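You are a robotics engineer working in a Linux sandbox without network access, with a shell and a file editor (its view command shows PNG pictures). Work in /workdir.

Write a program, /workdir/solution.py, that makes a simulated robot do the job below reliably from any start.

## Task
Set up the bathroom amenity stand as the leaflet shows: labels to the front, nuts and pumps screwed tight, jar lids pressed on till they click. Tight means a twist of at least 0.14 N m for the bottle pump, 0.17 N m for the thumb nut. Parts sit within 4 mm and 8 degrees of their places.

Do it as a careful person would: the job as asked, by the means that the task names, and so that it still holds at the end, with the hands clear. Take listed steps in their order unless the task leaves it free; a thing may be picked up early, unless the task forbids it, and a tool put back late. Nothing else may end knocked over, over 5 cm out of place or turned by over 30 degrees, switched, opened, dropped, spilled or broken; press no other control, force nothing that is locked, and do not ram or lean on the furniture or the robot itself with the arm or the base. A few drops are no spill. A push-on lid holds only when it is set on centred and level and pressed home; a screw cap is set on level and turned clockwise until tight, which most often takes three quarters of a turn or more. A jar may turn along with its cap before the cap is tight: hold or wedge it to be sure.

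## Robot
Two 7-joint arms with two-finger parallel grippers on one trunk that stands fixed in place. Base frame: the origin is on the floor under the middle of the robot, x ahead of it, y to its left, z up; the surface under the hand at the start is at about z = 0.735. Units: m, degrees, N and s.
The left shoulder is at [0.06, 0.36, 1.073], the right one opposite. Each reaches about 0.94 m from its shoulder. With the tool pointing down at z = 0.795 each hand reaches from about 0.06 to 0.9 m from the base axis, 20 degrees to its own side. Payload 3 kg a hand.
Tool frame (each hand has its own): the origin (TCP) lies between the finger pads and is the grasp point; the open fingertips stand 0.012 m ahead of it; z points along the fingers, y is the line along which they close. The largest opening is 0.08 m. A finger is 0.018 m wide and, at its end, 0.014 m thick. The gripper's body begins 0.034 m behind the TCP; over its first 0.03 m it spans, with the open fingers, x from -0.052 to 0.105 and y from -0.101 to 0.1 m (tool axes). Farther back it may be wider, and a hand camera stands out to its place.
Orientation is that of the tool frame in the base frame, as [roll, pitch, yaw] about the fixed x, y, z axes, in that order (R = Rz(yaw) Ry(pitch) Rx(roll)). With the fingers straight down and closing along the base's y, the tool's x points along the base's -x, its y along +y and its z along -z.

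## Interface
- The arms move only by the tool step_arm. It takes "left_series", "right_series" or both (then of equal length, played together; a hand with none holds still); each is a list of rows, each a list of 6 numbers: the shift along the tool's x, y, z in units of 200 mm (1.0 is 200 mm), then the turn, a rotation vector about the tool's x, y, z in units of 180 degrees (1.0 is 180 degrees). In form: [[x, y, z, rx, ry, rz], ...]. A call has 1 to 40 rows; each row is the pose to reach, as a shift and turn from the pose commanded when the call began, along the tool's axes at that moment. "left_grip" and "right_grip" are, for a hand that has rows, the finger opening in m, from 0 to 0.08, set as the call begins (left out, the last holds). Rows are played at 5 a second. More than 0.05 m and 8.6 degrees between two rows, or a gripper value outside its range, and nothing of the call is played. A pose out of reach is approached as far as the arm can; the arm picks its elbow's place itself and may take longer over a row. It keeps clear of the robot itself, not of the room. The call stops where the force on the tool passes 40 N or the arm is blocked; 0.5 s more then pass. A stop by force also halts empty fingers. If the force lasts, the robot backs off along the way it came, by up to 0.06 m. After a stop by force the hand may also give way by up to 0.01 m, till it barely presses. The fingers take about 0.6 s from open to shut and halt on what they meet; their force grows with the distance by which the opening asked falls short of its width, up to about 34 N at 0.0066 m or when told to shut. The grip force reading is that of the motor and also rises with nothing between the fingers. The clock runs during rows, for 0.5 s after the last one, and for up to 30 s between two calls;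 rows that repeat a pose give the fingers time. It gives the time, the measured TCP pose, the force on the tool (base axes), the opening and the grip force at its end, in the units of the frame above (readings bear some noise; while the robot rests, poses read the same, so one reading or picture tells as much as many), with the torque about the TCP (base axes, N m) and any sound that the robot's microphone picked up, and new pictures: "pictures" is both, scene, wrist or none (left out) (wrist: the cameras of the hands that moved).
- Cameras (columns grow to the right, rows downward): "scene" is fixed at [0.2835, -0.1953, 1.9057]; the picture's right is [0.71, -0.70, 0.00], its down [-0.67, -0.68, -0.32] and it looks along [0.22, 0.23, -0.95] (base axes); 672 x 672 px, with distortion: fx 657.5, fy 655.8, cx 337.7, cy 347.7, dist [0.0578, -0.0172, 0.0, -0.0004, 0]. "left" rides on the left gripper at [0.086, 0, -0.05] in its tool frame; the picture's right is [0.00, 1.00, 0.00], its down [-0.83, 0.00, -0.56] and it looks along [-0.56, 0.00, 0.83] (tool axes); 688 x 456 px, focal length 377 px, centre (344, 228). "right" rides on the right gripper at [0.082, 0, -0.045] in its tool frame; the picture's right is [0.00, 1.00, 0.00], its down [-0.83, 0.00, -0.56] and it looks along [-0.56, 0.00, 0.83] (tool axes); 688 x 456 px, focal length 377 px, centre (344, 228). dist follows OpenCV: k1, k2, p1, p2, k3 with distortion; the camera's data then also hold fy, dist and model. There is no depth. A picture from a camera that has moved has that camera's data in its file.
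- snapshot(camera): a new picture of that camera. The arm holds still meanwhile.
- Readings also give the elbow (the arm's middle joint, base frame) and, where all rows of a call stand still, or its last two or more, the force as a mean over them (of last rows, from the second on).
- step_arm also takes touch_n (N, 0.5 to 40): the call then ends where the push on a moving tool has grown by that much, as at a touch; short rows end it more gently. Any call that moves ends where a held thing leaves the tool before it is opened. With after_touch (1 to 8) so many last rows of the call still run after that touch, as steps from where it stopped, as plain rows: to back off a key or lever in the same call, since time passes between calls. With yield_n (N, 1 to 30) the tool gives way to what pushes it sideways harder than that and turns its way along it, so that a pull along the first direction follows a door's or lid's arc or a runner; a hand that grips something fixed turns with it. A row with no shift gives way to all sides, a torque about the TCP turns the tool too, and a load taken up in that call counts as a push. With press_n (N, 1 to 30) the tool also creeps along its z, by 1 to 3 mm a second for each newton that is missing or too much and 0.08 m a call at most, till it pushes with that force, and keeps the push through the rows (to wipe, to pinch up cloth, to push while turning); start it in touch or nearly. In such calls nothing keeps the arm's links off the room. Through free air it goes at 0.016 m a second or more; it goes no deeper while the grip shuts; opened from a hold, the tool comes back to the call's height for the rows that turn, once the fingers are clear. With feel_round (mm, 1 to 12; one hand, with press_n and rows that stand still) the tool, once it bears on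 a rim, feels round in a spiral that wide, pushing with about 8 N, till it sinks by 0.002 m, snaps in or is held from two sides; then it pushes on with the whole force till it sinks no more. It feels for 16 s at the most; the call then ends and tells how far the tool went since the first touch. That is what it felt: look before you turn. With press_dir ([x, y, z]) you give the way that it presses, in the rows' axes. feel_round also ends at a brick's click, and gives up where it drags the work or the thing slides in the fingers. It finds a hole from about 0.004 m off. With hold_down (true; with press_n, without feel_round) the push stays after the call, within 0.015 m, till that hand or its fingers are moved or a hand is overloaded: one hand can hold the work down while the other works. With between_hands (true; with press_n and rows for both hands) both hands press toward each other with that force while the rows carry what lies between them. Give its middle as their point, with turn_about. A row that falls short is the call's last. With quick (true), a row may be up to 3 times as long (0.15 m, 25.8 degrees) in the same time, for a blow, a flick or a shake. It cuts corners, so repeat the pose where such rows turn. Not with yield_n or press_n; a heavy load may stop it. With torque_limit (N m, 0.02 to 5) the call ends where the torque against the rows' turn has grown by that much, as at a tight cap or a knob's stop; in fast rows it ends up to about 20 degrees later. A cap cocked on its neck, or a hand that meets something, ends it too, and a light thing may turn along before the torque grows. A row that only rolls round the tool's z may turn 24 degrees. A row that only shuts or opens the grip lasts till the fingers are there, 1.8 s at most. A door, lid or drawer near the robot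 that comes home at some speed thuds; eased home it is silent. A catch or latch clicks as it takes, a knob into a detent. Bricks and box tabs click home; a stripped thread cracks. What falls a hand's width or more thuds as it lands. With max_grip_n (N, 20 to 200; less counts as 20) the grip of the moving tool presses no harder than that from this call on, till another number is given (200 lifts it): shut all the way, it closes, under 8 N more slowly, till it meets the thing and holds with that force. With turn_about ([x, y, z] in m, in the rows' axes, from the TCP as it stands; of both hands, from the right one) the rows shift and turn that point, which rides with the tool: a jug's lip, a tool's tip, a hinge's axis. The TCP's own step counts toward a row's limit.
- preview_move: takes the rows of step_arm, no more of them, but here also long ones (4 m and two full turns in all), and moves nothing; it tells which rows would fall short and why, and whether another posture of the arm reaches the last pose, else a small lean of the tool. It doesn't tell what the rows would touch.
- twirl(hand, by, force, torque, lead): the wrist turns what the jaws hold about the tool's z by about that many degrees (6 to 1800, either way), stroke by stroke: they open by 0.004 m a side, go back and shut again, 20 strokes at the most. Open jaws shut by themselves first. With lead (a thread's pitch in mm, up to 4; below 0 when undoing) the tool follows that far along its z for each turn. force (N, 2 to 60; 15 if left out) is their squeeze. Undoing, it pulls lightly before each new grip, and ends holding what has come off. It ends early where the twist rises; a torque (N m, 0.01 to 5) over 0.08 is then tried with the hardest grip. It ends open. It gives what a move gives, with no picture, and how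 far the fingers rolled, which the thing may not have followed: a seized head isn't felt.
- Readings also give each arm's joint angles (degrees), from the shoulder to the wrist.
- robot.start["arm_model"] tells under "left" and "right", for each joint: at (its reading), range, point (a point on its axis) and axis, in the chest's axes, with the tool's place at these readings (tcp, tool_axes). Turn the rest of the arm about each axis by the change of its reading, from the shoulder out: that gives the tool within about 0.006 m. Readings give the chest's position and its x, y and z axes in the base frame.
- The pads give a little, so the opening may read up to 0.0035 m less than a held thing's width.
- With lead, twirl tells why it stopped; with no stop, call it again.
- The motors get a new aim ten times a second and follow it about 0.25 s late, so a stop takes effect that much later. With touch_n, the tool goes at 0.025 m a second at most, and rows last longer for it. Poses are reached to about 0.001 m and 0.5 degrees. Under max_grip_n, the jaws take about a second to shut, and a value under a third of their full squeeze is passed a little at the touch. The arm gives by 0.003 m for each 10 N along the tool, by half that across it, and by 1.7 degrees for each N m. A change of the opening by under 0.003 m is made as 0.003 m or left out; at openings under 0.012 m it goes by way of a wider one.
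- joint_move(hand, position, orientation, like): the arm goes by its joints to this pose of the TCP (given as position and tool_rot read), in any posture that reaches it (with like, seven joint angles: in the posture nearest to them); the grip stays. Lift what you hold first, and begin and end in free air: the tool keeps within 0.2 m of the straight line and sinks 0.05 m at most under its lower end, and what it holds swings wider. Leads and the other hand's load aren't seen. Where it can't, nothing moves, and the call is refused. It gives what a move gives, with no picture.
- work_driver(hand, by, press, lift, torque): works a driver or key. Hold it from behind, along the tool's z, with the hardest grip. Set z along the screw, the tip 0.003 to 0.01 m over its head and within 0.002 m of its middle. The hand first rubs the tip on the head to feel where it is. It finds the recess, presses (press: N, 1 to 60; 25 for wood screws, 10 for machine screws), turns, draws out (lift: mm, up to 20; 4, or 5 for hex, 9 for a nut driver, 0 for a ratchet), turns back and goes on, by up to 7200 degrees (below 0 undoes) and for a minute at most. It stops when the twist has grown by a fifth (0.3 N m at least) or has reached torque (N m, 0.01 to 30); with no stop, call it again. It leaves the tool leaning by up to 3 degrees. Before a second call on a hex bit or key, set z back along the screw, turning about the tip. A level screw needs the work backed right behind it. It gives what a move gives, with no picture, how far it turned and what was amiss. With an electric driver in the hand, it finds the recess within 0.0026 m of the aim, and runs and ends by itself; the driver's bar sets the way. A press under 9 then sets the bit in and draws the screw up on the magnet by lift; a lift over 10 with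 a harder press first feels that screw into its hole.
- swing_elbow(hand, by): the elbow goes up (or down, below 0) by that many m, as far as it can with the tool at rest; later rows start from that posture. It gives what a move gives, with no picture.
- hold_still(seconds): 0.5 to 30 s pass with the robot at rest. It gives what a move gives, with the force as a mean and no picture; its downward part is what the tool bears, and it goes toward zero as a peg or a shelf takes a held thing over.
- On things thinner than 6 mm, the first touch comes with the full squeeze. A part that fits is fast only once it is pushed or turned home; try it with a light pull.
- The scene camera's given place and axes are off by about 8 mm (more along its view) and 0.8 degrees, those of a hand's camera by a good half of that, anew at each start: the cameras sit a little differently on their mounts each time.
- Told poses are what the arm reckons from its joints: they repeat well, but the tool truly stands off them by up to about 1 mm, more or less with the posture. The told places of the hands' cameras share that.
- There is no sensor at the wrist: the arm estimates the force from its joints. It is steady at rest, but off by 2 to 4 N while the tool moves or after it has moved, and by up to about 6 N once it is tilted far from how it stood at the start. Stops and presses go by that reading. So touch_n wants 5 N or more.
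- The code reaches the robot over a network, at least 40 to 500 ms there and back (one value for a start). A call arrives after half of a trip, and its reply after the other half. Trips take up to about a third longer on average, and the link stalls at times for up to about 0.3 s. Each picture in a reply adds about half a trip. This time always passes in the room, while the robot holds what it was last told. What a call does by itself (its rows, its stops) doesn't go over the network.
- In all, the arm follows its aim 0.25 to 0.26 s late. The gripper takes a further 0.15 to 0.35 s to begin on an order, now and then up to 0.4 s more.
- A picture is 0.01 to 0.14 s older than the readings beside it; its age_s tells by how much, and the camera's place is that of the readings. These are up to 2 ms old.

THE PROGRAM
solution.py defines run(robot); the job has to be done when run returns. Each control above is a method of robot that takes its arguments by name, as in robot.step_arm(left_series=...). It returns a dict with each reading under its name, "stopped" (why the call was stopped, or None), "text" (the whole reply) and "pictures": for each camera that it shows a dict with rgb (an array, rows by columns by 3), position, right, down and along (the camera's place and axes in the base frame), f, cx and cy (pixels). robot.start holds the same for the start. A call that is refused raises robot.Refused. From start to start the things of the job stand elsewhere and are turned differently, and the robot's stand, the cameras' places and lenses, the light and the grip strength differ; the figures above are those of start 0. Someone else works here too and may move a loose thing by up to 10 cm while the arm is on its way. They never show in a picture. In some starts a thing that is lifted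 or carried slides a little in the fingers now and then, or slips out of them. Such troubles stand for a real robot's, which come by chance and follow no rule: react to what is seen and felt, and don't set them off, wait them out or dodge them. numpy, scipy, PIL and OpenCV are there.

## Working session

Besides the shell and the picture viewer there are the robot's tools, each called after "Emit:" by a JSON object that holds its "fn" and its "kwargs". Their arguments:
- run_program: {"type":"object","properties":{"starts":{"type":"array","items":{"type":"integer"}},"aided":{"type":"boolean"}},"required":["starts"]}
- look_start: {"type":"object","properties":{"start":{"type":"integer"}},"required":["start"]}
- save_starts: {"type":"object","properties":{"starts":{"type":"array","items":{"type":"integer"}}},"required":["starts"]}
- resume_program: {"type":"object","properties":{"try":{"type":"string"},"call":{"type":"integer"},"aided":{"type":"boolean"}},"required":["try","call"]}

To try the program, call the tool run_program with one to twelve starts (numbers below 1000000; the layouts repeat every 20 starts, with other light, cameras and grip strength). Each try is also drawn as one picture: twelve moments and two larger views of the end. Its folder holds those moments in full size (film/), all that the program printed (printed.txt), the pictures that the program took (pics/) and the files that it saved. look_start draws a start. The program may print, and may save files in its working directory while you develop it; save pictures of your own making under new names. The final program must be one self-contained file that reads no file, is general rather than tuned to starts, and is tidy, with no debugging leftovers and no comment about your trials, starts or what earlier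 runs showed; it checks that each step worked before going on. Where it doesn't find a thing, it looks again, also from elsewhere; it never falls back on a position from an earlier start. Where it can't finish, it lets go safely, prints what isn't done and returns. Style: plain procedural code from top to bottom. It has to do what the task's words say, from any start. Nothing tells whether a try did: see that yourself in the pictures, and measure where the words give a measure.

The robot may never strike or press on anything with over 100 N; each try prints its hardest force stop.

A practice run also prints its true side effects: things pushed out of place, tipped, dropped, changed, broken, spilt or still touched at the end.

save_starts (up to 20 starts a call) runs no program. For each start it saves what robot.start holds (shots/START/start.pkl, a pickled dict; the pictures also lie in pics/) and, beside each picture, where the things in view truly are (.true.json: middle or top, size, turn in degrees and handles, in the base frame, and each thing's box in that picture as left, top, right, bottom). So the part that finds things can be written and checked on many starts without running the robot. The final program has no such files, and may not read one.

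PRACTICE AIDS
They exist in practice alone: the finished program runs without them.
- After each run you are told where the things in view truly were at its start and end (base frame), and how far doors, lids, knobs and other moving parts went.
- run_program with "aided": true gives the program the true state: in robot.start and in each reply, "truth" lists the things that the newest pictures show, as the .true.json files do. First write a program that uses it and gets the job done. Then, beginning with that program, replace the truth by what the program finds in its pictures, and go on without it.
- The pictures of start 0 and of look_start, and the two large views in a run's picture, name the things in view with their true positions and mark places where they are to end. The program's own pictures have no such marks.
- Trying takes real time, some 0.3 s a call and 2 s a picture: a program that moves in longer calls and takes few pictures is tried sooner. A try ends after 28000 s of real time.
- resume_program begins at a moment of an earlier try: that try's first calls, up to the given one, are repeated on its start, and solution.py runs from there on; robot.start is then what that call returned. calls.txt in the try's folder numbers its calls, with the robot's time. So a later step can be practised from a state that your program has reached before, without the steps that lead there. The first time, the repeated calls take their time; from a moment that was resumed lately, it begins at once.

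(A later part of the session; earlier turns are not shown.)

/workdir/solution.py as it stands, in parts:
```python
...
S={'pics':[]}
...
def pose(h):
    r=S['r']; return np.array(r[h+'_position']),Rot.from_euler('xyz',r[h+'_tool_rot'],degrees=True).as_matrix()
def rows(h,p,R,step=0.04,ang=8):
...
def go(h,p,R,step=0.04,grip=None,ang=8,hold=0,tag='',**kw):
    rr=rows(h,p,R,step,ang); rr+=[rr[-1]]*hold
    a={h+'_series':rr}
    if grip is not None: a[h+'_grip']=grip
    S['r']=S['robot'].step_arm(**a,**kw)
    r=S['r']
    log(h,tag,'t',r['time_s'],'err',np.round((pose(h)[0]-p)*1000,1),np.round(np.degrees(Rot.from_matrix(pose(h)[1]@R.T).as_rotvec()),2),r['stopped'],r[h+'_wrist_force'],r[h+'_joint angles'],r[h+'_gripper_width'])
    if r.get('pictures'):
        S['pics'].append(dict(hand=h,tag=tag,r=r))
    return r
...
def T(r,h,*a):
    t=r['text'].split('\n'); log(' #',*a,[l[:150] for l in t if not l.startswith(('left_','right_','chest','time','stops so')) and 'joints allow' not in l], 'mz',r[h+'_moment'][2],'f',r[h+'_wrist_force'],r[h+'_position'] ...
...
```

View /tmp/a.png

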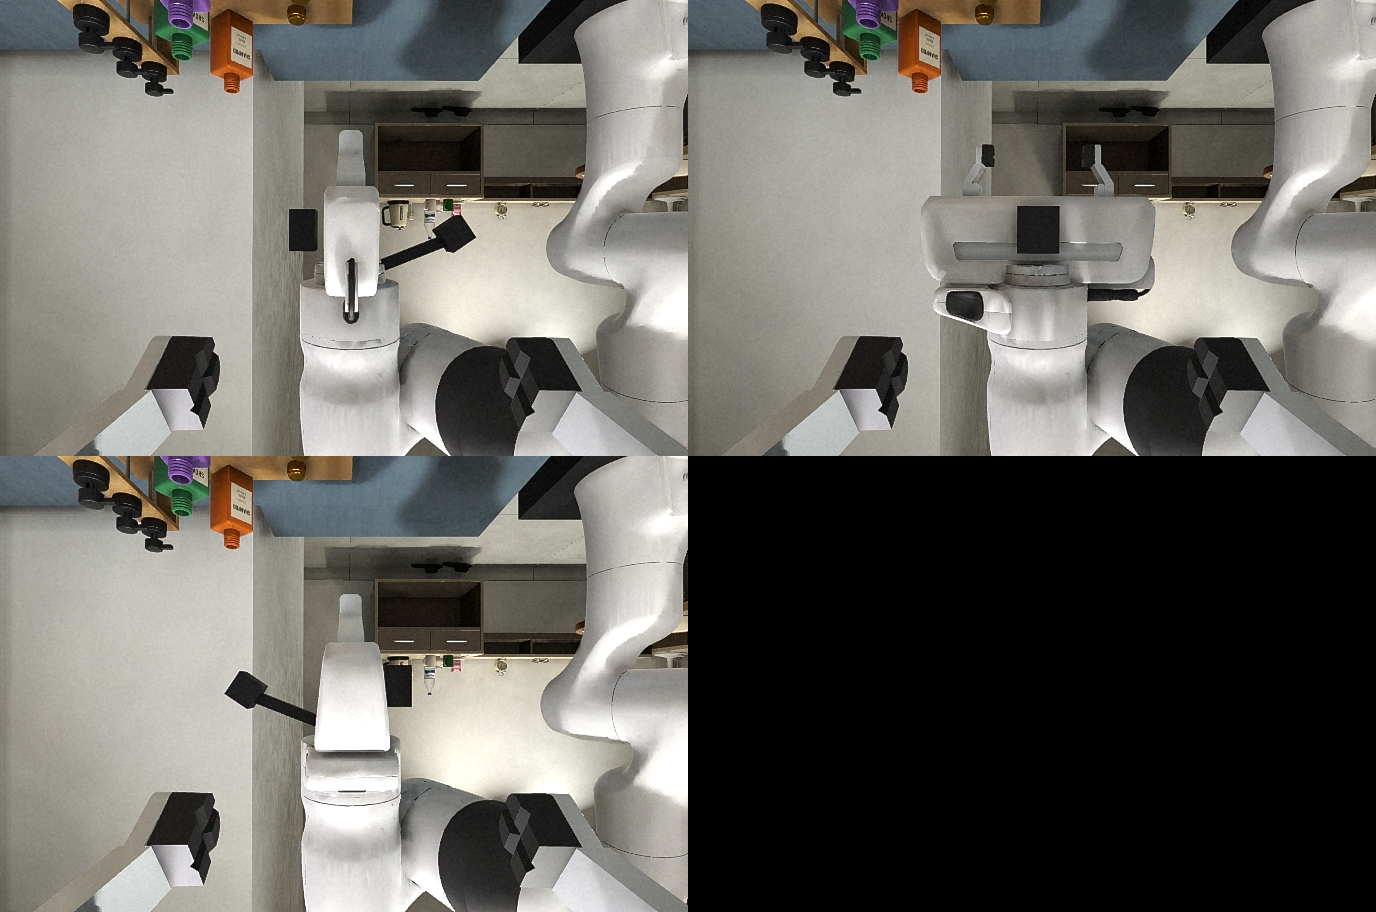

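```bash
mkdir -p /workdir/src && cd /workdir/src && cat > a_shapes.py <<'E'
"""Sets up the bathroom amenity stand.

Lengths are in mm and angles in degrees. A pose is a 4 x 4 matrix in the stand's frame: the origin
lies on the table under the middle of the stand, x points to its back, y to its left and z up.
"""
import cv2
import numpy as np
from scipy.optimize import least_squares
from scipy.spatial import ConvexHull
from scipy.spatial.transform import Rotation

# ---------------------------------------------------------------- poses

UP = np.array([0.0, 0.0, 1.0])
DOWN = np.diag([-1.0, 1.0, -1.0, 1.0])


def pose(x=0.0, y=0.0, z=0.0, yaw=0.0, pitch=0.0, roll=0.0):
    turn = Rotation.from_euler("xyz", [roll, pitch, yaw], degrees=True)
    return frame(turn.as_matrix(), [x, y, z])


def frame(axes, origin):
    """Pose, or array of poses, with these axes and this origin."""
    result = np.zeros(np.shape(axes)[:-2] + (4, 4))
    result[..., :3, :3], result[..., :3, 3], result[..., 3, 3] = axes, origin, 1.0
    return result


def nudge(step):
    """Pose, or array of poses, from a shift and a rotation vector."""
    step = np.asarray(step, float)
    return frame(Rotation.from_rotvec(step[..., 3:], degrees=True).as_matrix(), step[..., :3])


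def as_step(place):
    return np.r_[place[:3, 3], Rotation.from_matrix(place[:3, :3]).as_rotvec(degrees=True)]


def shifted(place, shift):
    return frame(place[..., :3, :3], place[..., :3, 3] + shift)


def inv(place):
    return np.linalg.inv(place)


def moved(place, points):
    return points @ np.swapaxes(place[..., :3, :3], -1, -2) + place[..., None, :3, 3]


def norm(vectors):
    return np.linalg.norm(vectors, axis=-1)


def unit(vectors):
    return vectors / (norm(vectors)[..., None] + 1e-9)


def dot(a, b):
    return (a * b).sum(-1)


def angle(a, b):
    return np.degrees(np.arccos(np.clip(dot(unit(a), unit(b)), -1, 1)))


# ---------------------------------------------------------------- shapes


def ring(z, a, b=None, corner=None, count=40):
    """Level outline at height z: a circle, or a rectangle with round corners."""
    b, corner = b or a, a if corner is None else corner
    t = (np.arange(count) + 0.5) * 2 * np.pi / count
    x = np.sign(np.cos(t)) * (a - corner) + corner * np.cos(t)
    y = np.sign(np.sin(t)) * (b - corner) + corner * np.sin(t)
    return np.c_[x, y, np.full(count, z)]


def stack(*rings):
    """Corner points of a convex solid."""
    return np.vstack([ring(*sizes) for sizes in rings])


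def block(x0, x1, y0, y1, z0, z1, corner=0.0, place=np.eye(4)):
    """Box with round upright edges: its pose, half sizes and corner radius."""
    middle = pose((x0 + x1) / 2, (y0 + y1) / 2, (z0 + z1) / 2)
    return place @ middle, np.abs([x1 - x0, y1 - y0, z1 - z0]) / 2, corner


def rod(radius, z0, z1, x=0.0, y=0.0):
    return block(x - radius, x + radius, y - radius, y + radius, z0, z1, radius)


def bundle(blocks):
    """The blocks as arrays: inverse poses, half sizes and corner radii."""
    places, halves, corners = zip(*blocks)
    return inv(np.array(places)), np.array(halves), np.array(corners, float)


def distances(blocks, points):
    """Signed distance from each block of a bundle to each point."""
    inverse, half, corner = blocks
    local = np.abs(moved(inverse, points)) - half[:, None]
    x, y = local[..., 0] + corner[:, None], local[..., 1] + corner[:, None]
    side = np.hypot(np.maximum(x, 0), np.maximum(y, 0)) + np.minimum(np.maximum(x, y), 0)
    side, z = side - corner[:, None], local[..., 2]
    return np.hypot(np.maximum(side, 0), np.maximum(z, 0)) + np.minimum(np.maximum(side, z), 0)


def shell(blocks, spacing):
    """Points that cover the surface of these blocks."""
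    points = []
    for place, half, corner in blocks:
        axes = [np.linspace(-h, h, int(np.ceil(2 * h / spacing)) + 1) for h in half]
        grid = np.stack(np.meshgrid(*axes), -1).reshape(-1, 3)
        grid = grid[(np.abs(grid) > half - 1e-6).any(1)]
        core = np.clip(grid[:, :2], corner - half[:2], half[:2] - corner)
        out = grid[:, :2] - core
        grid[:, :2] = core + unit(out) * np.minimum(norm(out), corner)[:, None]
        points.append(moved(place, grid))
    return np.vstack(points)


def grips(width, middles, yaws, leans, penalty=0.0):
    """Ways to hold a thing: the tool's pose in the thing's frame, the width there and a cost."""
    return [(pose(*middle, yaw, lean) @ DOWN, width, penalty + 0.1 * rank)
            for rank, middle in enumerate(middles) for yaw in yaws for lean in leans]


ROUND, SQUARE = range(0, 360, 15), range(0, 360, 90)
SLIGHT = (0, 6, -6, 12, -12, 19, -19, 26, -26, 34, -34)
STEEP = SLIGHT + (45, -45, 56, -56, 68, -68, 79, -79, 90, -90, 101, -101, 112, -112)
LABEL = np.array([[-22, -17.1, 23], [-22, 17.1, 23], [-22, 17.1, 62.7], [-22, -17.1, 62.7]])
ON_ITS_SIDE = [pose(pitch=90, roll=0) @ pose(yaw=yaw) for yaw in SQUARE]

# solids: convex pieces of the outline; lines: sharp edges, with the way they face; blocks: the room
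# that the thing takes; yaws: turns about its axis that leave its place the same; rests: ways to lie.
KINDS = {
    "bottle": dict(
        solids=[stack((0, 20, 20, 3), (2.5, 22, 22, 4.8), (76, 22, 22, 4.8), (79, 19, 19, 3.8)),
                stack((79, 10.7), (101, 10.7), (102, 10))],
        lines=[(ring(102, 7.7), UP), (LABEL, np.array([-1.0, 0, 0]))],
        blocks=[block(-22, 22, -22, 22, 0, 79, 4.8), rod(10.7, 79, 102)],
        grips=grips(21.4, [(0, 0, 95)], ROUND, SLIGHT)
        + grips(44, [(0, 0, 45), (0, 0, 60), (0, 0, 72), (0, 0, 28)], SQUARE, STEEP, 0.3),
        yaws=[0], rests=ON_ITS_SIDE),
    "bar": dict(
        solids=[stack((0, 19, 130, 0, 4), (8, 19, 130, 0, 4))],
        lines=[(ring(8, 12.4) + [0, y, 0], UP) for y in (-65, 0, 65)]
        + [(ring(8, 3.7, count=16) + [0, y, 0], UP) for y in (-115, 115)],
        blocks=[block(-19, 19, -130, 130, 0, 8)],
        grips=grips(38, [(0, 0, 13.7)], (90, 270), (0,))
        + grips(38, [(0, 0, 14.2)], (90, 270), (6, -6, 12, -12, 19, -19), 0.3),
        yaws=[0, 180], rests=[]),
    "nut": dict(
        solids=[stack((0, 11.8), (11, 11.8), (17, 10.4))],
        lines=[(ring(17, 10.4), UP)],
        blocks=[rod(11.8, 0, 17)],
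        grips=grips(23, [(0, 0, 14.5)], ROUND, STEEP),
        yaws=ROUND, rests=ON_ITS_SIDE[:1]),
    "pump": dict(
        solids=[stack((0, 15), (16.5, 15), (19, 13)), stack((23, 11), (36, 11), (37, 10)),
                stack((30.5, 10, 3.5, 0, 4), (37, 10, 3.5, 0, 4)) - [15, 0, 0],
                stack((-73, 2.5, 2.5, 2.5, 12), (0, 2.5, 2.5, 2.5, 12))],
        lines=[],
        blocks=[rod(15, 0, 17), rod(11, 17, 37), block(-25, 0, -3.5, 3.5, 30.5, 37), rod(2.5, -73, 0)],
        grips=grips(30, [(0, 0, 14)], ROUND, SLIGHT),
        yaws=[0], rests=ON_ITS_SIDE),
    "sign": dict(
        solids=[stack((0, 2.4, 27.5, 0, 4), (74, 2.4, 27.5, 0, 4))],
        lines=[],
        blocks=[block(-2.4, 2.4, -27.5, 27.5, 0, 74)],
        grips=grips(4.8, [(0, 0, 68)], (90, 270), SLIGHT),
        yaws=[0, 180], rests=ON_ITS_SIDE[:1]),
    "jar": dict(
        solids=[stack((0, 22), (52, 22))],
        lines=[(ring(52, 18.5), UP), (ring(52, 22), UP)],
        blocks=[rod(22, 0, 52)],
        grips=grips(44, [(0, 0, 44), (0, 0, 50), (0, 0, 30)], ROUND, STEEP),
        yaws=ROUND, rests=ON_ITS_SIDE[:1]),
    "lid": dict(
        solids=[stack((6.5, 22.5), (16.5, 22.5), (17.5, 22)), stack((0, 18.3), (6.5, 18.3))],
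        lines=[(ring(17.5, 22), UP)],
        blocks=[rod(22.5, 6.5, 17.5), rod(18.3, 0, 6.5)],
        grips=grips(44.5, [(0, 0, 19)], ROUND, SLIGHT),
        yaws=ROUND, rests=[pose(pitch=180)]),
    "mug": dict(
        solids=[stack((0, 24.9), (1.5, 25.9), (78, 28.6))],
        lines=[(ring(78, 25.3), UP), (ring(78, 28.6), UP)],
        blocks=[rod(27.3, 0, 39), rod(28.6, 39, 78)],
        grips=grips(57, [(0, 0, 70), (0, 0, 77), (0, 0, 52), (0, 0, 38)], ROUND, STEEP),
        yaws=ROUND, rests=[pose(pitch=88)]),
    "dish": dict(
        solids=[stack((0, 25.7, 37, 5.4), (24, 26.7, 38, 5.4))],
        lines=[(ring(24, 23.7, 35, 2.4), UP), (ring(24, 26.7, 38, 5.4), UP)],
        blocks=[block(-26.7, 26.7, -38, 38, 0, 3, 5.4), block(-26.7, -23.7, -35, 35, 3, 24),
                block(23.7, 26.7, -35, 35, 3, 24), block(-24, 24, -38, -35, 3, 24),
                block(-24, 24, 35, 38, 3, 24)],
        grips=grips(53.4, [(0, 0, 20)], (90, 270), SLIGHT)
        + grips(3, [(x, 0, 21) for x in (-25.2, 25.2)], (90, 270), SLIGHT, 0.3),
        yaws=[0, 180], rests=[pose(pitch=180)] + ON_ITS_SIDE[:1]),
    "soap": dict(
        solids=[stack(*[(z, 18 - cut, 28 - cut, 7.7 - cut)
                        for rise, cut in ((6.7, 0), (3.5, 0.8), (1.1, 3.1), (0, 6.5))
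                        for z in (rise, 26 - rise)])],
        lines=[],
        blocks=[block(-18, 18, -28, 28, 0, 26, 7.7)],
        grips=grips(56, [(0, 0, 27.5)], (0, 180), SLIGHT)
        + grips(36, [(0, 0, 20)], (90, 270), STEEP, 0.3),
        yaws=[0, 180], rests=ON_ITS_SIDE[:2]),
}

# The stand: heights, light-floored pockets (x, y, half sizes, corner radius) and posts.
BOARD, FLOOR, SLAB, POST, STUD = 9.0, 16.9, 27.4, 98.0, 115.0
SLAB_OUTLINE = (-1.0, 0.0, 85.35, 186.7, 0.0)
POCKETS = [(45, y, 22.5, 22.5, 0) for y in (107, 42, -23)] \
    + [(-45, y, 27.1, 27.1, 27.1) for y in (148, 78)] \
    + [(-45, y, 22.6, 22.6, 22.6) for y in (12, -50)] + [(-45, -132.2, 27.65, 38.8, 0)]
POSTS = (157, -73)

# What stands fixed round the stand. The first blocks are tops on which things rest.
TOPS = [block(-385, 485, -614, 659, -100, 0), block(-120, 188, -428, 428, -50, BOARD),
        block(-86.4, 84.4, -186.7, 186.7, -50, SLAB)]
FIXTURES = [rod(8, SLAB, POST, 45, y) for y in POSTS] + [rod(2.7, POST, STUD, 45, y) for y in POSTS] \
    + [block(120, 165, 231, 414, 82, 90), block(120, 165, 231, 238, 0, 82),
       block(120, 165, 407, 414, 0, 82), block(10, 60, -412, -398, 0, 23),
       block(130, 180, 84, 92, 0, 21), block(130, 180, -92, -84, 0, 21)]
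WALLS = [block(35, 900, 533, 760, -100, 1500), block(-900, 900, -900, -614, -100, 1500),
         block(485, 900, -900, 900, -100, 1500),
         block(0, 200, -335, 335, -100, 310, place=pose(212, pitch=24))]

# ---------------------------------------------------------------- state

arms = {}    # for each hand: readings, calibration and what it holds
things = {}  # for each part: kind, colour, pose and whether it is in its place
link = {}    # the robot and its last reply

E
cat > b_arm.py <<'E'
# ---------------------------------------------------------------- the arms

ROLL_RANGE = {"left": (-209, 119), "right": (-119, 209)}
LENS, LENS_AXIS = np.array([86.0, 0.0, -50.0]), np.array([-0.563, 0.0, 0.826])
FINGER = shell([block(-9, 9, 0, 14, -7, 12.5), block(-10.5, 10.5, 1, 17, -22, -7),
                block(-13, 13, 1, 26, -34, -22)], 4.7)
PALM = shell([block(-20, 20, -103, 103, -110, -34, 6), block(-53, -28, -18, 18, -82, -44),
              block(-14, 14, -14, 14, -14, 14, place=pose(96, 0, -65, pitch=-34)),
              block(-35, 35, -5, 5, -5, 5, place=pose(55, 0, -83, pitch=-24))], 9)
CUFF = shell([block(-45, 45, -45, 97, -160, -106, 25), block(-6, 6, -105, -45, -135, -106)], 14)


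def hand_points(width):
    """Points on the hand in the tool's frame, and how far each has to keep from things."""
    finger = FINGER + [0, width / 2, 0]
    points = np.vstack([finger, finger * [1, -1, 1], PALM, CUFF])
    return points, np.repeat([0.7, 2.0, 5.0], [2 * len(FINGER), len(PALM), len(CUFF)])


def posture(hand, tools):
    """How the arm would stand at these tool poses, with its elbow up."""
    shoulder = moved(inv(arms[hand]["stand"]), arms[hand]["shoulder"][None])[0]
    along, point = tools[..., :3, 2], tools[..., :3, 3]

    def across(vector, axis):
        return vector - dot(vector, axis)[..., None] * axis

    outward = unit((point - shoulder) * [1, 1, 0])
    offset = unit(across(outward, along))
    for _ in range(5):
        wrist = point - 207 * along - 88 * offset
        span, line = norm(wrist - shoulder), unit(wrist - shoulder)
        bend = np.arccos(np.clip((393 ** 2 + span ** 2 - 327 ** 2) / (2 * 393 * span), -1, 1)) + 0.211
        forearm = line * np.cos(bend)[..., None] - unit(across(UP, line)) * np.sin(bend)[..., None]
        offset = unit(across(forearm + 0.25 * outward, along))
    back = -tools[..., :3, 0]
    roll = np.degrees(np.arctan2(dot(np.cross(back, offset), along), dot(back, offset)))
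    middle = np.mean(ROLL_RANGE[hand])
    return dict(wrist=wrist, forearm=forearm, side=np.cross(offset, along), span=span,
                roll=(roll - middle + 180) % 360 - 180 + middle,
                fold=np.degrees(np.arctan2(dot(forearm, offset), dot(forearm, along))),
                twist=angle(offset, across(outward, along)))


def strain(hand, tools):
    """Cost of holding the tool at these poses; infinite where the arm can't."""
    arm = posture(hand, tools)
    lean = angle(tools[..., :3, 2], -UP)
    spare = np.minimum(arm["roll"] - ROLL_RANGE[hand][0], ROLL_RANGE[hand][1] - arm["roll"])
    able = (arm["span"] < 713) & (arm["span"] > 270) & (spare > 16 + 0.25 * lean) \
        & (arm["fold"] > 0.3 * lean - 3) & (arm["twist"] < 70)
    cost = lean / 20 + np.maximum(arm["span"] - 690, 0) / 25 + np.maximum(45 - spare, 0) / 25 \
        + np.maximum(20 - arm["fold"], 0) / 20
    return np.where(able, cost, np.inf)


def obstacles(hand, without=()):
    """Everything that this hand could run into, as a bundle that begins with the tops."""
    blocks = TOPS + FIXTURES + WALLS
    for name, thing in things.items():
        if thing["pose"] is not None and name not in without:
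            blocks += [(thing["pose"] @ place, half, corner)
                       for place, half, corner in KINDS[thing["kind"]]["blocks"]]
    idle = moved(inv(arms[hand]["stand"]), rest_point(other(hand))[None])[0]
    return bundle(blocks + [block(-450, 60, -110, 135, -15, 500, place=pose(*idle))])


def gaps(hand, tool, body, blocks):
    """Spare room between each block and the arm, whose hand and load are given as body."""
    points, needs = moved(tool, body[0]), body[1]
    arm = posture(hand, tool)
    wrist, side, forearm, axis = arm["wrist"], arm["side"], arm["forearm"], tool[:3, 2]
    balls = np.array([tool[:3, 3] - 185 * axis, tool[:3, 3] - 245 * axis, wrist, wrist + 45 * side,
                      wrist + 85 * side, wrist + 75 * side - 80 * forearm,
                      wrist + 55 * side - 160 * forearm, wrist - 250 * forearm, points.mean(0)])
    reach = norm(points - balls[-1]).max()
    clear = distances(blocks, balls) - [58, 58, 66, 62, 58, 55, 55, 70, reach]
    near = clear[:, -1] < 25
    clear[near, -1] = (distances([part[near] for part in blocks], points) - needs).min(1)
    return clear.min(1)


def other(hand):
    return "left" if hand == "right" else "right"


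def rest_point(hand):
    """Where an idle hand waits, in the base frame."""
    return arms[hand]["shoulder"] + [370, 0, -10]


def reading(hand, name):
    return link["reply"][f"{hand}_{name}"]


def told_pose(hand):
    axes = Rotation.from_euler("xyz", reading(hand, "tool_rot"), degrees=True).as_matrix()
    return frame(axes, 1000 * np.array(reading(hand, "position")))


def tool_pose(hand):
    return inv(arms[hand]["stand"]) @ told_pose(hand)


def opening(hand):
    return 1000 * reading(hand, "gripper_width")


def roll_of(hand):
    return reading(hand, "joint angles")[6] * (1 if hand == "left" else -1)


def play(hand, steps, width=None, **options):
    """Plays steps (shift and rotation vector in the tool's axes) and tells why they stopped."""
    options[f"{hand}_series"] = (np.array(steps, float) / [200, 200, 200, 180, 180, 180]).tolist()
    if width is not None:
        options[f"{hand}_grip"] = float(np.clip(width, 0, 80)) / 1000
    link["reply"] = link["robot"].step_arm(**options)
    log_call(hand, steps, width, options)  # DEV
    return link["reply"]["stopped"]


def follow(hand, path, width=None, picture=False, **options):
    """Moves through these poses, in as many calls as it takes; tells why it stopped."""
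    while path:
        start = tool_pose(hand)
        path = between(start, path[0], 48, 8.4) + path[1:]
        steps = [as_step(inv(start) @ place) for place in path[:40]]
        count = next((i for i, step in enumerate(steps) if norm(step[3:]) > 150), len(steps))
        path = path[count:]
        if picture and not path:
            options["pictures"] = "wrist"
        stopped = play(hand, steps[:count], width, **options)
        if stopped:
            return stopped
    return None


def between(start, goal, shift=45.0, turn=8.0, laps=0):
    """Even steps from start to goal; laps adds whole turns about the vertical."""
    change = Rotation.from_matrix(goal[:3, :3] @ start[:3, :3].T)
    quaternion = change.as_quat(canonical=True)
    yaw = np.degrees(2 * np.arctan2(quaternion[2], quaternion[3])) + 360 * laps
    tip = (Rotation.from_rotvec(-yaw * UP, degrees=True) * change).as_rotvec(degrees=True)
    way = goal[:3, 3] - start[:3, 3]
    count = int(max(1, np.ceil(norm(way) / shift), np.ceil((abs(yaw) + norm(tip)) / turn)))
    parts = np.arange(1, count + 1)[:, None] / count
    turns = Rotation.from_rotvec(parts * yaw * UP, degrees=True) \
        * Rotation.from_rotvec(parts * tip, degrees=True)
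    return list(frame(turns.as_matrix() @ start[:3, :3], start[:3, 3] + parts * way))


def swing(hand, start, goal):
    """Steps from start to goal that turn the way the last joint allows, or None."""
    for laps in (0, 1, -1):
        path = between(start, goal, laps=laps)
        arm = posture(hand, np.array([start] + path))
        if np.abs(np.diff(arm["roll"])).max() < 90 and arm["span"][1:].max() < 716 \
                and arm["span"][1:].min() > 240 and arm["twist"][1:].max() < 80:
            return path
    return None


def load_points(hand, width):
    """Like hand_points, with the thing in the hand added."""
    points, needs = hand_points(width)
    if arms[hand]["holds"]:
        name, grip = arms[hand]["holds"], arms[hand]["grip"]
        load = moved(inv(grip), shell(KINDS[things[name]["kind"]]["blocks"], 7))
        points, needs = np.vstack([points, load]), np.r_[needs, np.full(len(load), 1.0)]
    return points, needs


def route(hand, goal, width):
    """Path to the goal: up as far as is needed, across and down. None if there is none."""
    start, blocks = tool_pose(hand), obstacles(hand, [arms[hand]["holds"]])
    body = load_points(hand, width)
    base = max(start[2, 3], goal[2, 3])
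    if not arms[hand]["holds"] and norm((goal - start)[:2, 3]) > 40:
        base = max(base, 150)
    inward = unit((moved(inv(arms[hand]["stand"]), rest_point(hand)[None])[0] - start[:3, 3]) * [1, 1, 0])
    best, best_merit = None, -np.inf
    for detour in (False, True):
        for rise in (0, 25, 50, 80, 120, 170):
            first, last = (shifted(end, UP * (base + rise - end[2, 3])) for end in (start, goal))
            corners = [first, last]
            if detour:
                pivot = first[:3, 3] + 150 * inward
                corners[1:1] = [frame(first[:3, :3], pivot), frame(last[:3, :3], pivot)]
            legs = [swing(hand, a, b) for a, b in zip(corners, corners[1:])]
            if None in legs:
                continue
            across = [first] + sum(legs, [])
            room = min(gaps(hand, place, body, blocks).min() for place in across)
            merit = min(room, 18) - 0.03 * rise - 3 * detour
            if room > 0 and merit > best_merit:
                up = between(start, first, 35) + [first] if first[2, 3] > start[2, 3] + 1 else []
                down = [last] + between(last, goal, 35) if last[2, 3] > goal[2, 3] + 1 else []
                best, best_merit = up + sum((leg + leg[-1:] for leg in legs), [])[:-1] + down, merit
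            if best_merit > 18 - 0.03 * rise - 3 * detour - 0.7:
                return best
    return best


def travel(hand, goal, width=None, picture=False):
    """Brings the tool to the goal through free air, after the other hand has made way."""
    if not arms[other(hand)]["resting"]:
        rest(other(hand))
    arms[hand]["resting"] = False
    go(hand, goal, width, picture)


def go(hand, goal, width=None, picture=False):
    path = route(hand, goal, max(opening(hand), width or 0))
    if path is None:
        raise RuntimeError(f"no free way for the {hand} hand")
    stopped = follow(hand, path + [goal] * 2, width, picture)
    miss = as_step(inv(goal) @ tool_pose(hand))
    if stopped or norm(miss[:3]) > 6 or norm(miss[3:]) > 4:
        raise RuntimeError(f"the {hand} hand didn't arrive: {stopped}")


def rest(hand):
    go(hand, inv(arms[hand]["stand"]) @ pose(*rest_point(hand)) @ DOWN)
    arms[hand]["resting"] = True


def wake(robot):
    """Takes the first readings and draws both hands back to where they wait."""
    link.update(robot=robot, reply=robot.start)
    chest = 1000 * np.array(robot.start["chest position"])
    for hand in ROLL_RANGE:
        arms[hand] = dict(shoulder=chest + 1000 * np.array(robot.start["arm_model"][hand]["point"][0]),
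                          stand=np.eye(4), mount=np.eye(4), holds=None, grip=None, resting=True)
    for hand in ROLL_RANGE:
        start, goal = tool_pose(hand), pose(*rest_point(hand)) @ DOWN
        back = frame(start[:3, :3], [goal[0, 3], start[1, 3], goal[2, 3]])
        follow(hand, between(start, back) + between(back, goal), 80)


E
cat > c_camera.py <<'E'
# ---------------------------------------------------------------- cameras


def take_view(hand):
    """The picture of the last reply, with what is needed to measure in it."""
    picture = link["reply"]["pictures"][hand]
    axes = Rotation.from_matrix(np.c_[picture["right"], picture["down"], picture["along"]]).as_matrix()
    view = dict(hand=hand, told=frame(axes, 1000 * np.array(picture["position"])),
                tool=told_pose(hand), width=opening(hand), focal=picture["f"],
                centre=np.array([picture["cx"], picture["cy"]]) - 0.5)
    view["rgb"] = cv2.GaussianBlur(np.asarray(picture["rgb"], np.float32), (0, 0), 0.7)
    log_view(view, picture)  # DEV
    return view


def camera_pose(view):
    arm = arms[view["hand"]]
    return inv(arm["stand"]) @ view["told"] @ arm["mount"]


def pixels(view, points):
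    """Where points that are given in the camera's frame show in the picture."""
    return view["centre"] + view["focal"] * points[..., :2] / np.maximum(points[..., 2:], 5.0)


def in_picture(view, spots):
    return (np.abs(spots - view["centre"]) < view["centre"] - 5).all(-1)


def sample(image, spots):
    flat = spots.reshape(-1, spots.shape[-2], 2).astype(np.float32)
    values = cv2.remap(image, flat, None, cv2.INTER_LINEAR, borderMode=cv2.BORDER_REPLICATE)
    return values.reshape(spots.shape[:-1] + image.shape[2:])


def slopes(image, spots, normals, reach):
    """Change of colour across an edge, at offsets of up to reach pixels from each spot."""
    offsets = np.arange(-reach - 1, reach + 1.01, 0.5)
    line = spots[:, None] + offsets[:, None] * normals[:, None]
    along = (normals[:, ::-1] * [1, -1])[:, None]
    profile = sum(sample(image, line + k * along) for k in (-1, 0, 1)) / 3
    return offsets[1:-1], profile[:, 2:] - profile[:, :-2]


def peaks(offsets, response):
    """Offset and height of the highest point of each row."""
    top, rows = np.clip(response.argmax(1), 1, len(offsets) - 2), np.arange(len(response))
    before, height, after = (response[rows, top + k] for k in (-1, 0, 1))
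    fine = 0.5 * (before - after) / np.minimum(before - 2 * height + after, -1e-9)
    return offsets[top] + 0.5 * np.clip(fine, -1, 1), height


def hidden(points, eye, blocks):
    """Tells for each point whether a block stands between it and the eye."""
    inverse, half, corner = blocks
    size = (half - 0.15 * corner[:, None] * [1, 1, 0])[:, None]
    start = moved(inverse, points + 2.5 * unit(eye - points))
    way = moved(inverse, eye[None]) - start
    way[np.abs(way) < 1e-9] = 1e-9
    low, high = (-size - start) / way, (size - start) / way
    enter, leave = np.minimum(low, high).max(-1), np.maximum(low, high).min(-1)
    return (np.maximum(enter, 0) < np.minimum(leave, 1)).any(0)


def finger_blocks(view):
    tool, half = inv(arms[view["hand"]]["stand"]) @ view["tool"], view["width"] / 2
    return [block(-depth, depth, side * (half - 0.5), side * (half + thick), z0, z1, place=tool)
            for side in (1, -1) for depth, thick, z0, z1 in ((10, 15, -10, 13.5), (14, 27, -40, -10))]


def viewpoints(target, distance):
    """Tool poses from which the hand's camera looks at the target."""
    turns = np.array([pose(yaw=yaw, pitch=lean) @ DOWN
                      for yaw in range(0, 360, 20) for lean in (0, 20, -18, -34)])
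    return shifted(turns, target - turns[:, :3, :3] @ (LENS + distance * LENS_AXIS))


def look(hand, target, distance, earlier=(), spread=45.0, wanted=None):
    """Takes a picture of the target from a side that differs from those of the earlier views.

    The points in wanted should not be hidden in it.
    """
    tools = np.vstack([viewpoints(target, distance), viewpoints(target, distance + 70)])
    eyes, here = moved(tools, LENS[None])[:, 0], tool_pose(hand)
    cost = 0.5 * strain(hand, tools) + np.repeat([0, 0.8], len(tools) // 2) \
        + np.abs(posture(hand, tools)["roll"] - roll_of(hand)) / 200 + norm(tools[:, :3, 3] - here[:3, 3]) / 500
    for view in earlier:
        apart = angle(eyes - target, camera_pose(view)[:3, 3] - target)
        cost += 4 * np.maximum(1 - apart / spread, 0) ** 2
    blocks, body = obstacles(hand), hand_points(80)
    if wanted is not None:
        screens = [part[(distances(blocks, wanted.mean(0)[None])[:, 0] > 0)] for part in blocks]
        cost += [4 * hidden(wanted, eye, screens).mean() for eye in eyes]
    for index in np.argsort(cost):
        if np.isfinite(cost[index]) and gaps(hand, tools[index], body, blocks).min() > 15 \
                and route(hand, tools[index], 80):
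            travel(hand, tools[index], 80, picture=True)
            return take_view(hand)
    raise RuntimeError(f"the {hand} hand can't look there")


# ---------------------------------------------------------------- finding the stand


def spot_stand(view):
    """Rough pose of the stand in the base frame, from the pattern of its light pockets."""
    grey = np.log(cv2.GaussianBlur(view["rgb"].mean(2), (0, 0), 1.5) + 10)
    probes = np.array([[(x + i * (a + 5), y + j * (b + 5), SLAB)
                        for i, j in ((0, 0), (1, 0), (-1, 0), (0, 1), (0, -1))]
                       for x, y, a, b, _ in POCKETS]).reshape(-1, 3)
    origins = np.mgrid[400:850:4.0, -350:350:4.0, 735:736].reshape(3, -1).T
    best = (-np.inf, None)
    for yaw in range(-20, 21, 2):
        spots = pixels(view, moved(inv(view["told"]), origins[:, None] + moved(pose(yaw=yaw), probes)))
        light = sample(grey, spots).reshape(len(origins), -1, 5)
        contrast = np.clip(light[..., :1] - light[..., 1:], -0.6, 0.6).mean((1, 2))
        contrast *= in_picture(view, spots).mean(1)
        if contrast.max() > best[0]:
            best = (contrast.max(), pose(*origins[contrast.argmax()], yaw))
    log("stand contrast", best[0], as_step(best[1]))  # DEV
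    return best[1] if best[0] > 0.3 else None


def stand_edges(view, reach):
    """Edges of the pockets and of the slab: their points, and where and how they run in the view."""
    camera = camera_pose(view)
    eye, found = camera[:3, 3], []
    for x, y, a, b, corner in POCKETS + [SLAB_OUTLINE]:
        if corner:
            rim = ring(SLAB, a, count=32)
            outward = unit(rim * [1, 1, 0])
        else:
            steps = np.linspace(-0.85, 0.85, 8 if a < 50 else 20)
            sides = [(sign, t) for sign in (1, -1) for t in steps]
            square = np.array(sides + [side[::-1] for side in sides])
            rim = np.c_[square * [a, b], np.full(len(square), SLAB)]
            outward = np.c_[np.trunc(square), np.zeros(len(square))]
        rim = rim + [x, y, 0]
        far = dot(eye - rim, outward) < 0
        if a < 50:
            rim[far, 2] = FLOOR
            opposite = np.where(far, SLAB, FLOOR)
            crossing = rim + (eye - rim) * ((opposite - rim[:, 2]) / (eye[2] - rim[:, 2]))[:, None]
            usable = distances(bundle([block(x - a, x + a, y - b, y + b, 0, 60, corner)]), crossing)[0] < -0.3
        else:
            usable = far
        found.append(np.c_[rim, outward, np.full(len(rim), -1 if a < 50 else 1)][usable])
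    found = np.vstack(found)
    points, outward, sign = found[:, :3], found[:, 3:6], found[:, 6:]
    spots, ahead, beyond = (pixels(view, moved(inv(camera), points + 0.1 * way))
                            for way in (0, np.cross(UP, outward), outward))
    normals = unit(ahead - spots)[:, ::-1] * [1, -1]
    normals *= np.sign(dot(beyond - spots, normals))[:, None]
    offsets, change = slopes(view["rgb"], spots, normals, reach)
    offset, height = peaks(offsets, change.mean(2) * sign)
    good = (height > 4) & in_picture(view, spots) & ~hidden(points, eye, bundle(finger_blocks(view)))
    return points[good], (spots + offset[:, None] * normals)[good], normals[good]


def calibrate(hand, views, reaches):
    """Fits the stand's pose and the camera's seat on this hand; tells the typical miss in pixels."""
    arm = arms[hand]
    for reach in reaches:
        edges = [stand_edges(view, reach) for view in views]
        stand = arm["stand"]

        def misses(change):
            place, mount = stand @ nudge(change[:6]), nudge(change[6:])
            rows = [dot(pixels(view, moved(inv(view["told"] @ mount) @ place, points)) - spots, normals)
                    for view, (points, spots, normals) in zip(views, edges)]
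            lean = place[:2, 2] * 57.3
            return np.concatenate(rows + [change[6:] / [5, 5, 5, 0.5, 0.5, 0.5] * 0.5, lean * 3])

        fit = least_squares(misses, np.r_[np.zeros(6), as_step(arm["mount"])], loss="cauchy",
                            f_scale=reach / 4, x_scale="jac", max_nfev=10)
        arm["stand"], arm["mount"] = stand @ nudge(fit.x[:6]), nudge(fit.x[6:])
    log("calibrated", hand, as_step(arm["stand"]), as_step(arm["mount"]), np.median(np.abs(fit.fun)), len(fit.fun))  # DEV
    return np.median(np.abs(fit.fun))


def find_stand():
    """Finds the stand and calibrates both hands' cameras on it; gives the views that it took."""
    for hand, x, y in (("left", 450, 50), ("right", 450, -50), ("left", 380, 150), ("right", 380, -150)):
        home, goal = tool_pose(hand), pose(x, y, 1110) @ DOWN
        follow(hand, between(home, goal) + [goal] * 2, picture=True)
        overview = take_view(hand)
        stand = spot_stand(overview)
        if stand is not None:
            break
        follow(hand, between(goal, home))
    else:
        raise RuntimeError("the stand isn't to be seen")
    arms[hand]["resting"], taken = False, []
    for hand in (hand, other(hand)):
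        arms[hand]["stand"] = arms[other(hand)]["stand"] = stand
    for hand in (overview["hand"], other(overview["hand"])):
        views = [overview] if hand == overview["hand"] else []
        side = 1 if hand == "left" else -1
        for y, distance in ((40, 330), (90, 270), (20, 300), (90, 270), (40, 270), (60, 290)):
            views.append(look(hand, np.array([0, side * y, SLAB]), distance, views, spread=70))
        if calibrate(hand, views, (16, 12, 8, 5, 3, 2, 2)) > 0.4:
            raise RuntimeError("the stand's pockets can't be measured")
        taken += views
    return taken


E
cat > y_survey_test.py <<'E'
def run(robot):
    wake(robot)
    views = find_stand()
    for hand, spots in (("right", [(80, -330), (-60, -400), (120, -400), (-40, -330), (60, -300)]), ("left", [(30, 330), (-90, 260), (60, 420), (-20, 380), (60, 330)])):
        seen = []
        for x, y in spots:
            seen.append(look(hand, np.array([x, y, 30.0]), 320, seen))
    h = "left" if arms["left"]["stand"][1, 3] > -50 else "right"
    try:
        travel(h, pose(-40, 0, 260, pitch=-25) @ DOWN, picture=True); take_view(h)
    except RuntimeError as e: log(e)
    rest(h)
    link["reply"] = robot.step_arm(left_series=[[0]*6], pictures="scene")
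    dump()
E
cat > z_dev.py <<'E'


# ---- DEV
import pickle as _pickle, time as _time
_VIEWS, _T0, _CALLS = [], _time.time(), [0]
np.set_printoptions(precision=2, suppress=True, linewidth=200)


def log(*a):
    with open("log.txt", "a") as f:
        print(*[round(float(x), 3) if isinstance(x, (float, np.floating)) else x for x in a], file=f)


def log_call(hand, steps, width, options):
    r = link["reply"]; _CALLS[0] += 1
    extra = [l for l in r["text"].split("\n") if not l.startswith(("left_", "right_", "chest", "time", "stops so", "stopped")) and "joints allow" not in l]
    p = posture(hand, tool_pose(hand)); t = tool_pose(hand)
    log(f"  c{_CALLS[0]} {hand[0]} t{r['time_s']} n{len(steps)} w{width and round(width, 1)}", {k: v for k, v in options.items() if not k.startswith(hand) and k != "pictures"} or "", t[:3, 3].round(1), t[:3, 2], "W", round(opening(hand), 1), "F", reading(hand, "wrist_force"),
        "q", [round(q) for q in reading(hand, "joint angles")], "model", round(float(p["fold"])), round(float(p["roll"])), (r["stopped"] or "")[:110], extra or "")
    with open("post.txt", "a") as f:
        print(hand, *told_pose(hand)[:3].ravel(), *reading(hand, "joint angles"), *reading(hand, "elbow"), file=f)


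def log_view(view, picture):
    view["id"] = len(_VIEWS)
    _VIEWS.append({**{k: v for k, v in view.items() if k != "rgb"}, "png": cv2.imencode(".png", np.asarray(picture["rgb"]))[1], "call": _CALLS[0], "truth": link["reply"].get("truth"),
                   "things": {n: dict(t) for n, t in things.items()}, "holds": arms[view["hand"]]["holds"], "grip": arms[view["hand"]]["grip"]})


def dump():
    _pickle.dump(dict(views=_VIEWS, arms=arms, things=things), open("views.pkl", "wb"))
    log("real", _time.time() - _T0, "cpu", _time.process_time())
E
cat > build.sh <<'E'
#!/bin/bash
# usage: build.sh part...   (dev build)   |  build.sh final
cd /workdir/src
if [ "$1" = final ]; then cat [a-h]_*.py | grep -v '# DEV$' > ../solution.py
else cat "$@" z_dev.py > ../solution.py; fi
python3 -m py_compile ../solution.py && wc -l ../solution.py
E
chmod +x build.sh && ./build.sh a_shapes.py b_arm.py c_camera.py y_survey_test.py
cat > /workdir/dev/fake.py <<'E'
"""kinematic stand-in for the robot, to catch plain errors offline"""
import numpy as np,pickle,copy
from scipy.spatial.transform import Rotation as Rot
class Fake:
    class Refused(Exception): pass
    def __init__(s,n):
        s.start=pickle.load(open(f'/workdir/shots/{n}/start.pkl','rb')); s.r=copy.copy(s.start); s.t=0
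    def step_arm(s,**k):
        r=s.r=dict(s.r); r['stopped']=None; r['text']=''
        for h in('left','right'):
            if h+'_series' in k:
                rows=np.array(k[h+'_series']); assert 1<=len(rows)<=40
                P=np.vstack([np.zeros(6),rows]); RR=Rot.from_rotvec(P[:,3:]*np.pi)
                assert (np.linalg.norm(np.diff(P[:,:3],axis=0),axis=1)*.2).max()<=.05,'shift'
                d=(RR[:-1].inv()*RR[1:]).as_rotvec(degrees=True)
                assert np.linalg.norm(d,axis=1).max()<=(24 if abs(d[:,:2]).max()<1e-6 else 8.6),'turn'
                R=Rot.from_euler('xyz',r[h+'_tool_rot'],degrees=True)
                r[h+'_position']=list(np.array(r[h+'_position'])+R.apply(rows[-1,:3]*.2)); r[h+'_tool_rot']=list((R*RR[-1]).as_euler('xyz',degrees=True))
                if h+'_grip' in k: r[h+'_gripper_width']=k[h+'_grip']
                s.t+=len(rows)*.2+.8; r['time_s']=round(s.t,1)
        return r
E
cd /tmp && rm -f log.txt && OMP_NUM_THREADS=1 python3 - <<'E'
import sys,time; sys.path[:0]=['/workdir','/workdir/dev']
import solution as S, fake, numpy as np
S.wake(fake.Fake(14))
print(len(S.hand_points(80)[0]))
for h in S.arms: S.arms[h]['stand']=S.pose(685,-170,735)
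S.link['reply']=dict(S.link['reply'])
for hand in('left','right'):
    views=[];side=1 if hand=='left' else -1
    for y, distance in ((40, 330), (90, 270), (20, 300), (90, 270), (40, 270), (60, 290)):
        t=time.time(); v=S.look(hand, np.array([0, side * y, 27.]), distance, views, spread=70); T=S.told_pose(hand); v['told']=T@S.pose(86,0,-50); views.append(v)
        print(hand,S.tool_pose(hand)[:3,3],S.tool_pose(hand)[:3,0],time.time()-t)
E
```

```text
730 ../solution.py
2064
left [-93.77  74.13 249.58] [-0.94  0.34  0.  ] 0.03585505485534668
left [ 33.   147.17 200.02] [0.5  0.87 0.  ] 0.04105329513549805
left [-77.9   -8.35 224.8 ] [-0.94 -0.34  0.  ] 0.04978466033935547
left [-75.74 221.18 133.53] [-0.41  0.72 -0.56] 0.04254484176635742
left [  2.68  39.02 212.16] [ 0.88 -0.32  0.34] 0.04990386962890625
left [-170.05   60.    140.93] [-0.83 -0.   -0.56] 0.48108935356140137
right [-99.79 -40.   249.58] [-1.  0.  0.] 0.12535405158996582
right [  11.46 -155.01  200.02] [ 0.17 -0.98  0.  ] 0.034970998764038086
right [ 82.9 -20.  224.8] [ 1. -0.  0.] 0.03087329864501953
right [-116.04 -187.37  133.53] [-0.64 -0.53 -0.56] 0.043448448181152344
right [-33.    17.17 200.02] [-0.5   0.87 -0.  ] 0.03795337677001953
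right [  85.02 -207.27  140.93] [ 0.41 -0.72 -0.56] 0.05433535575866699
```

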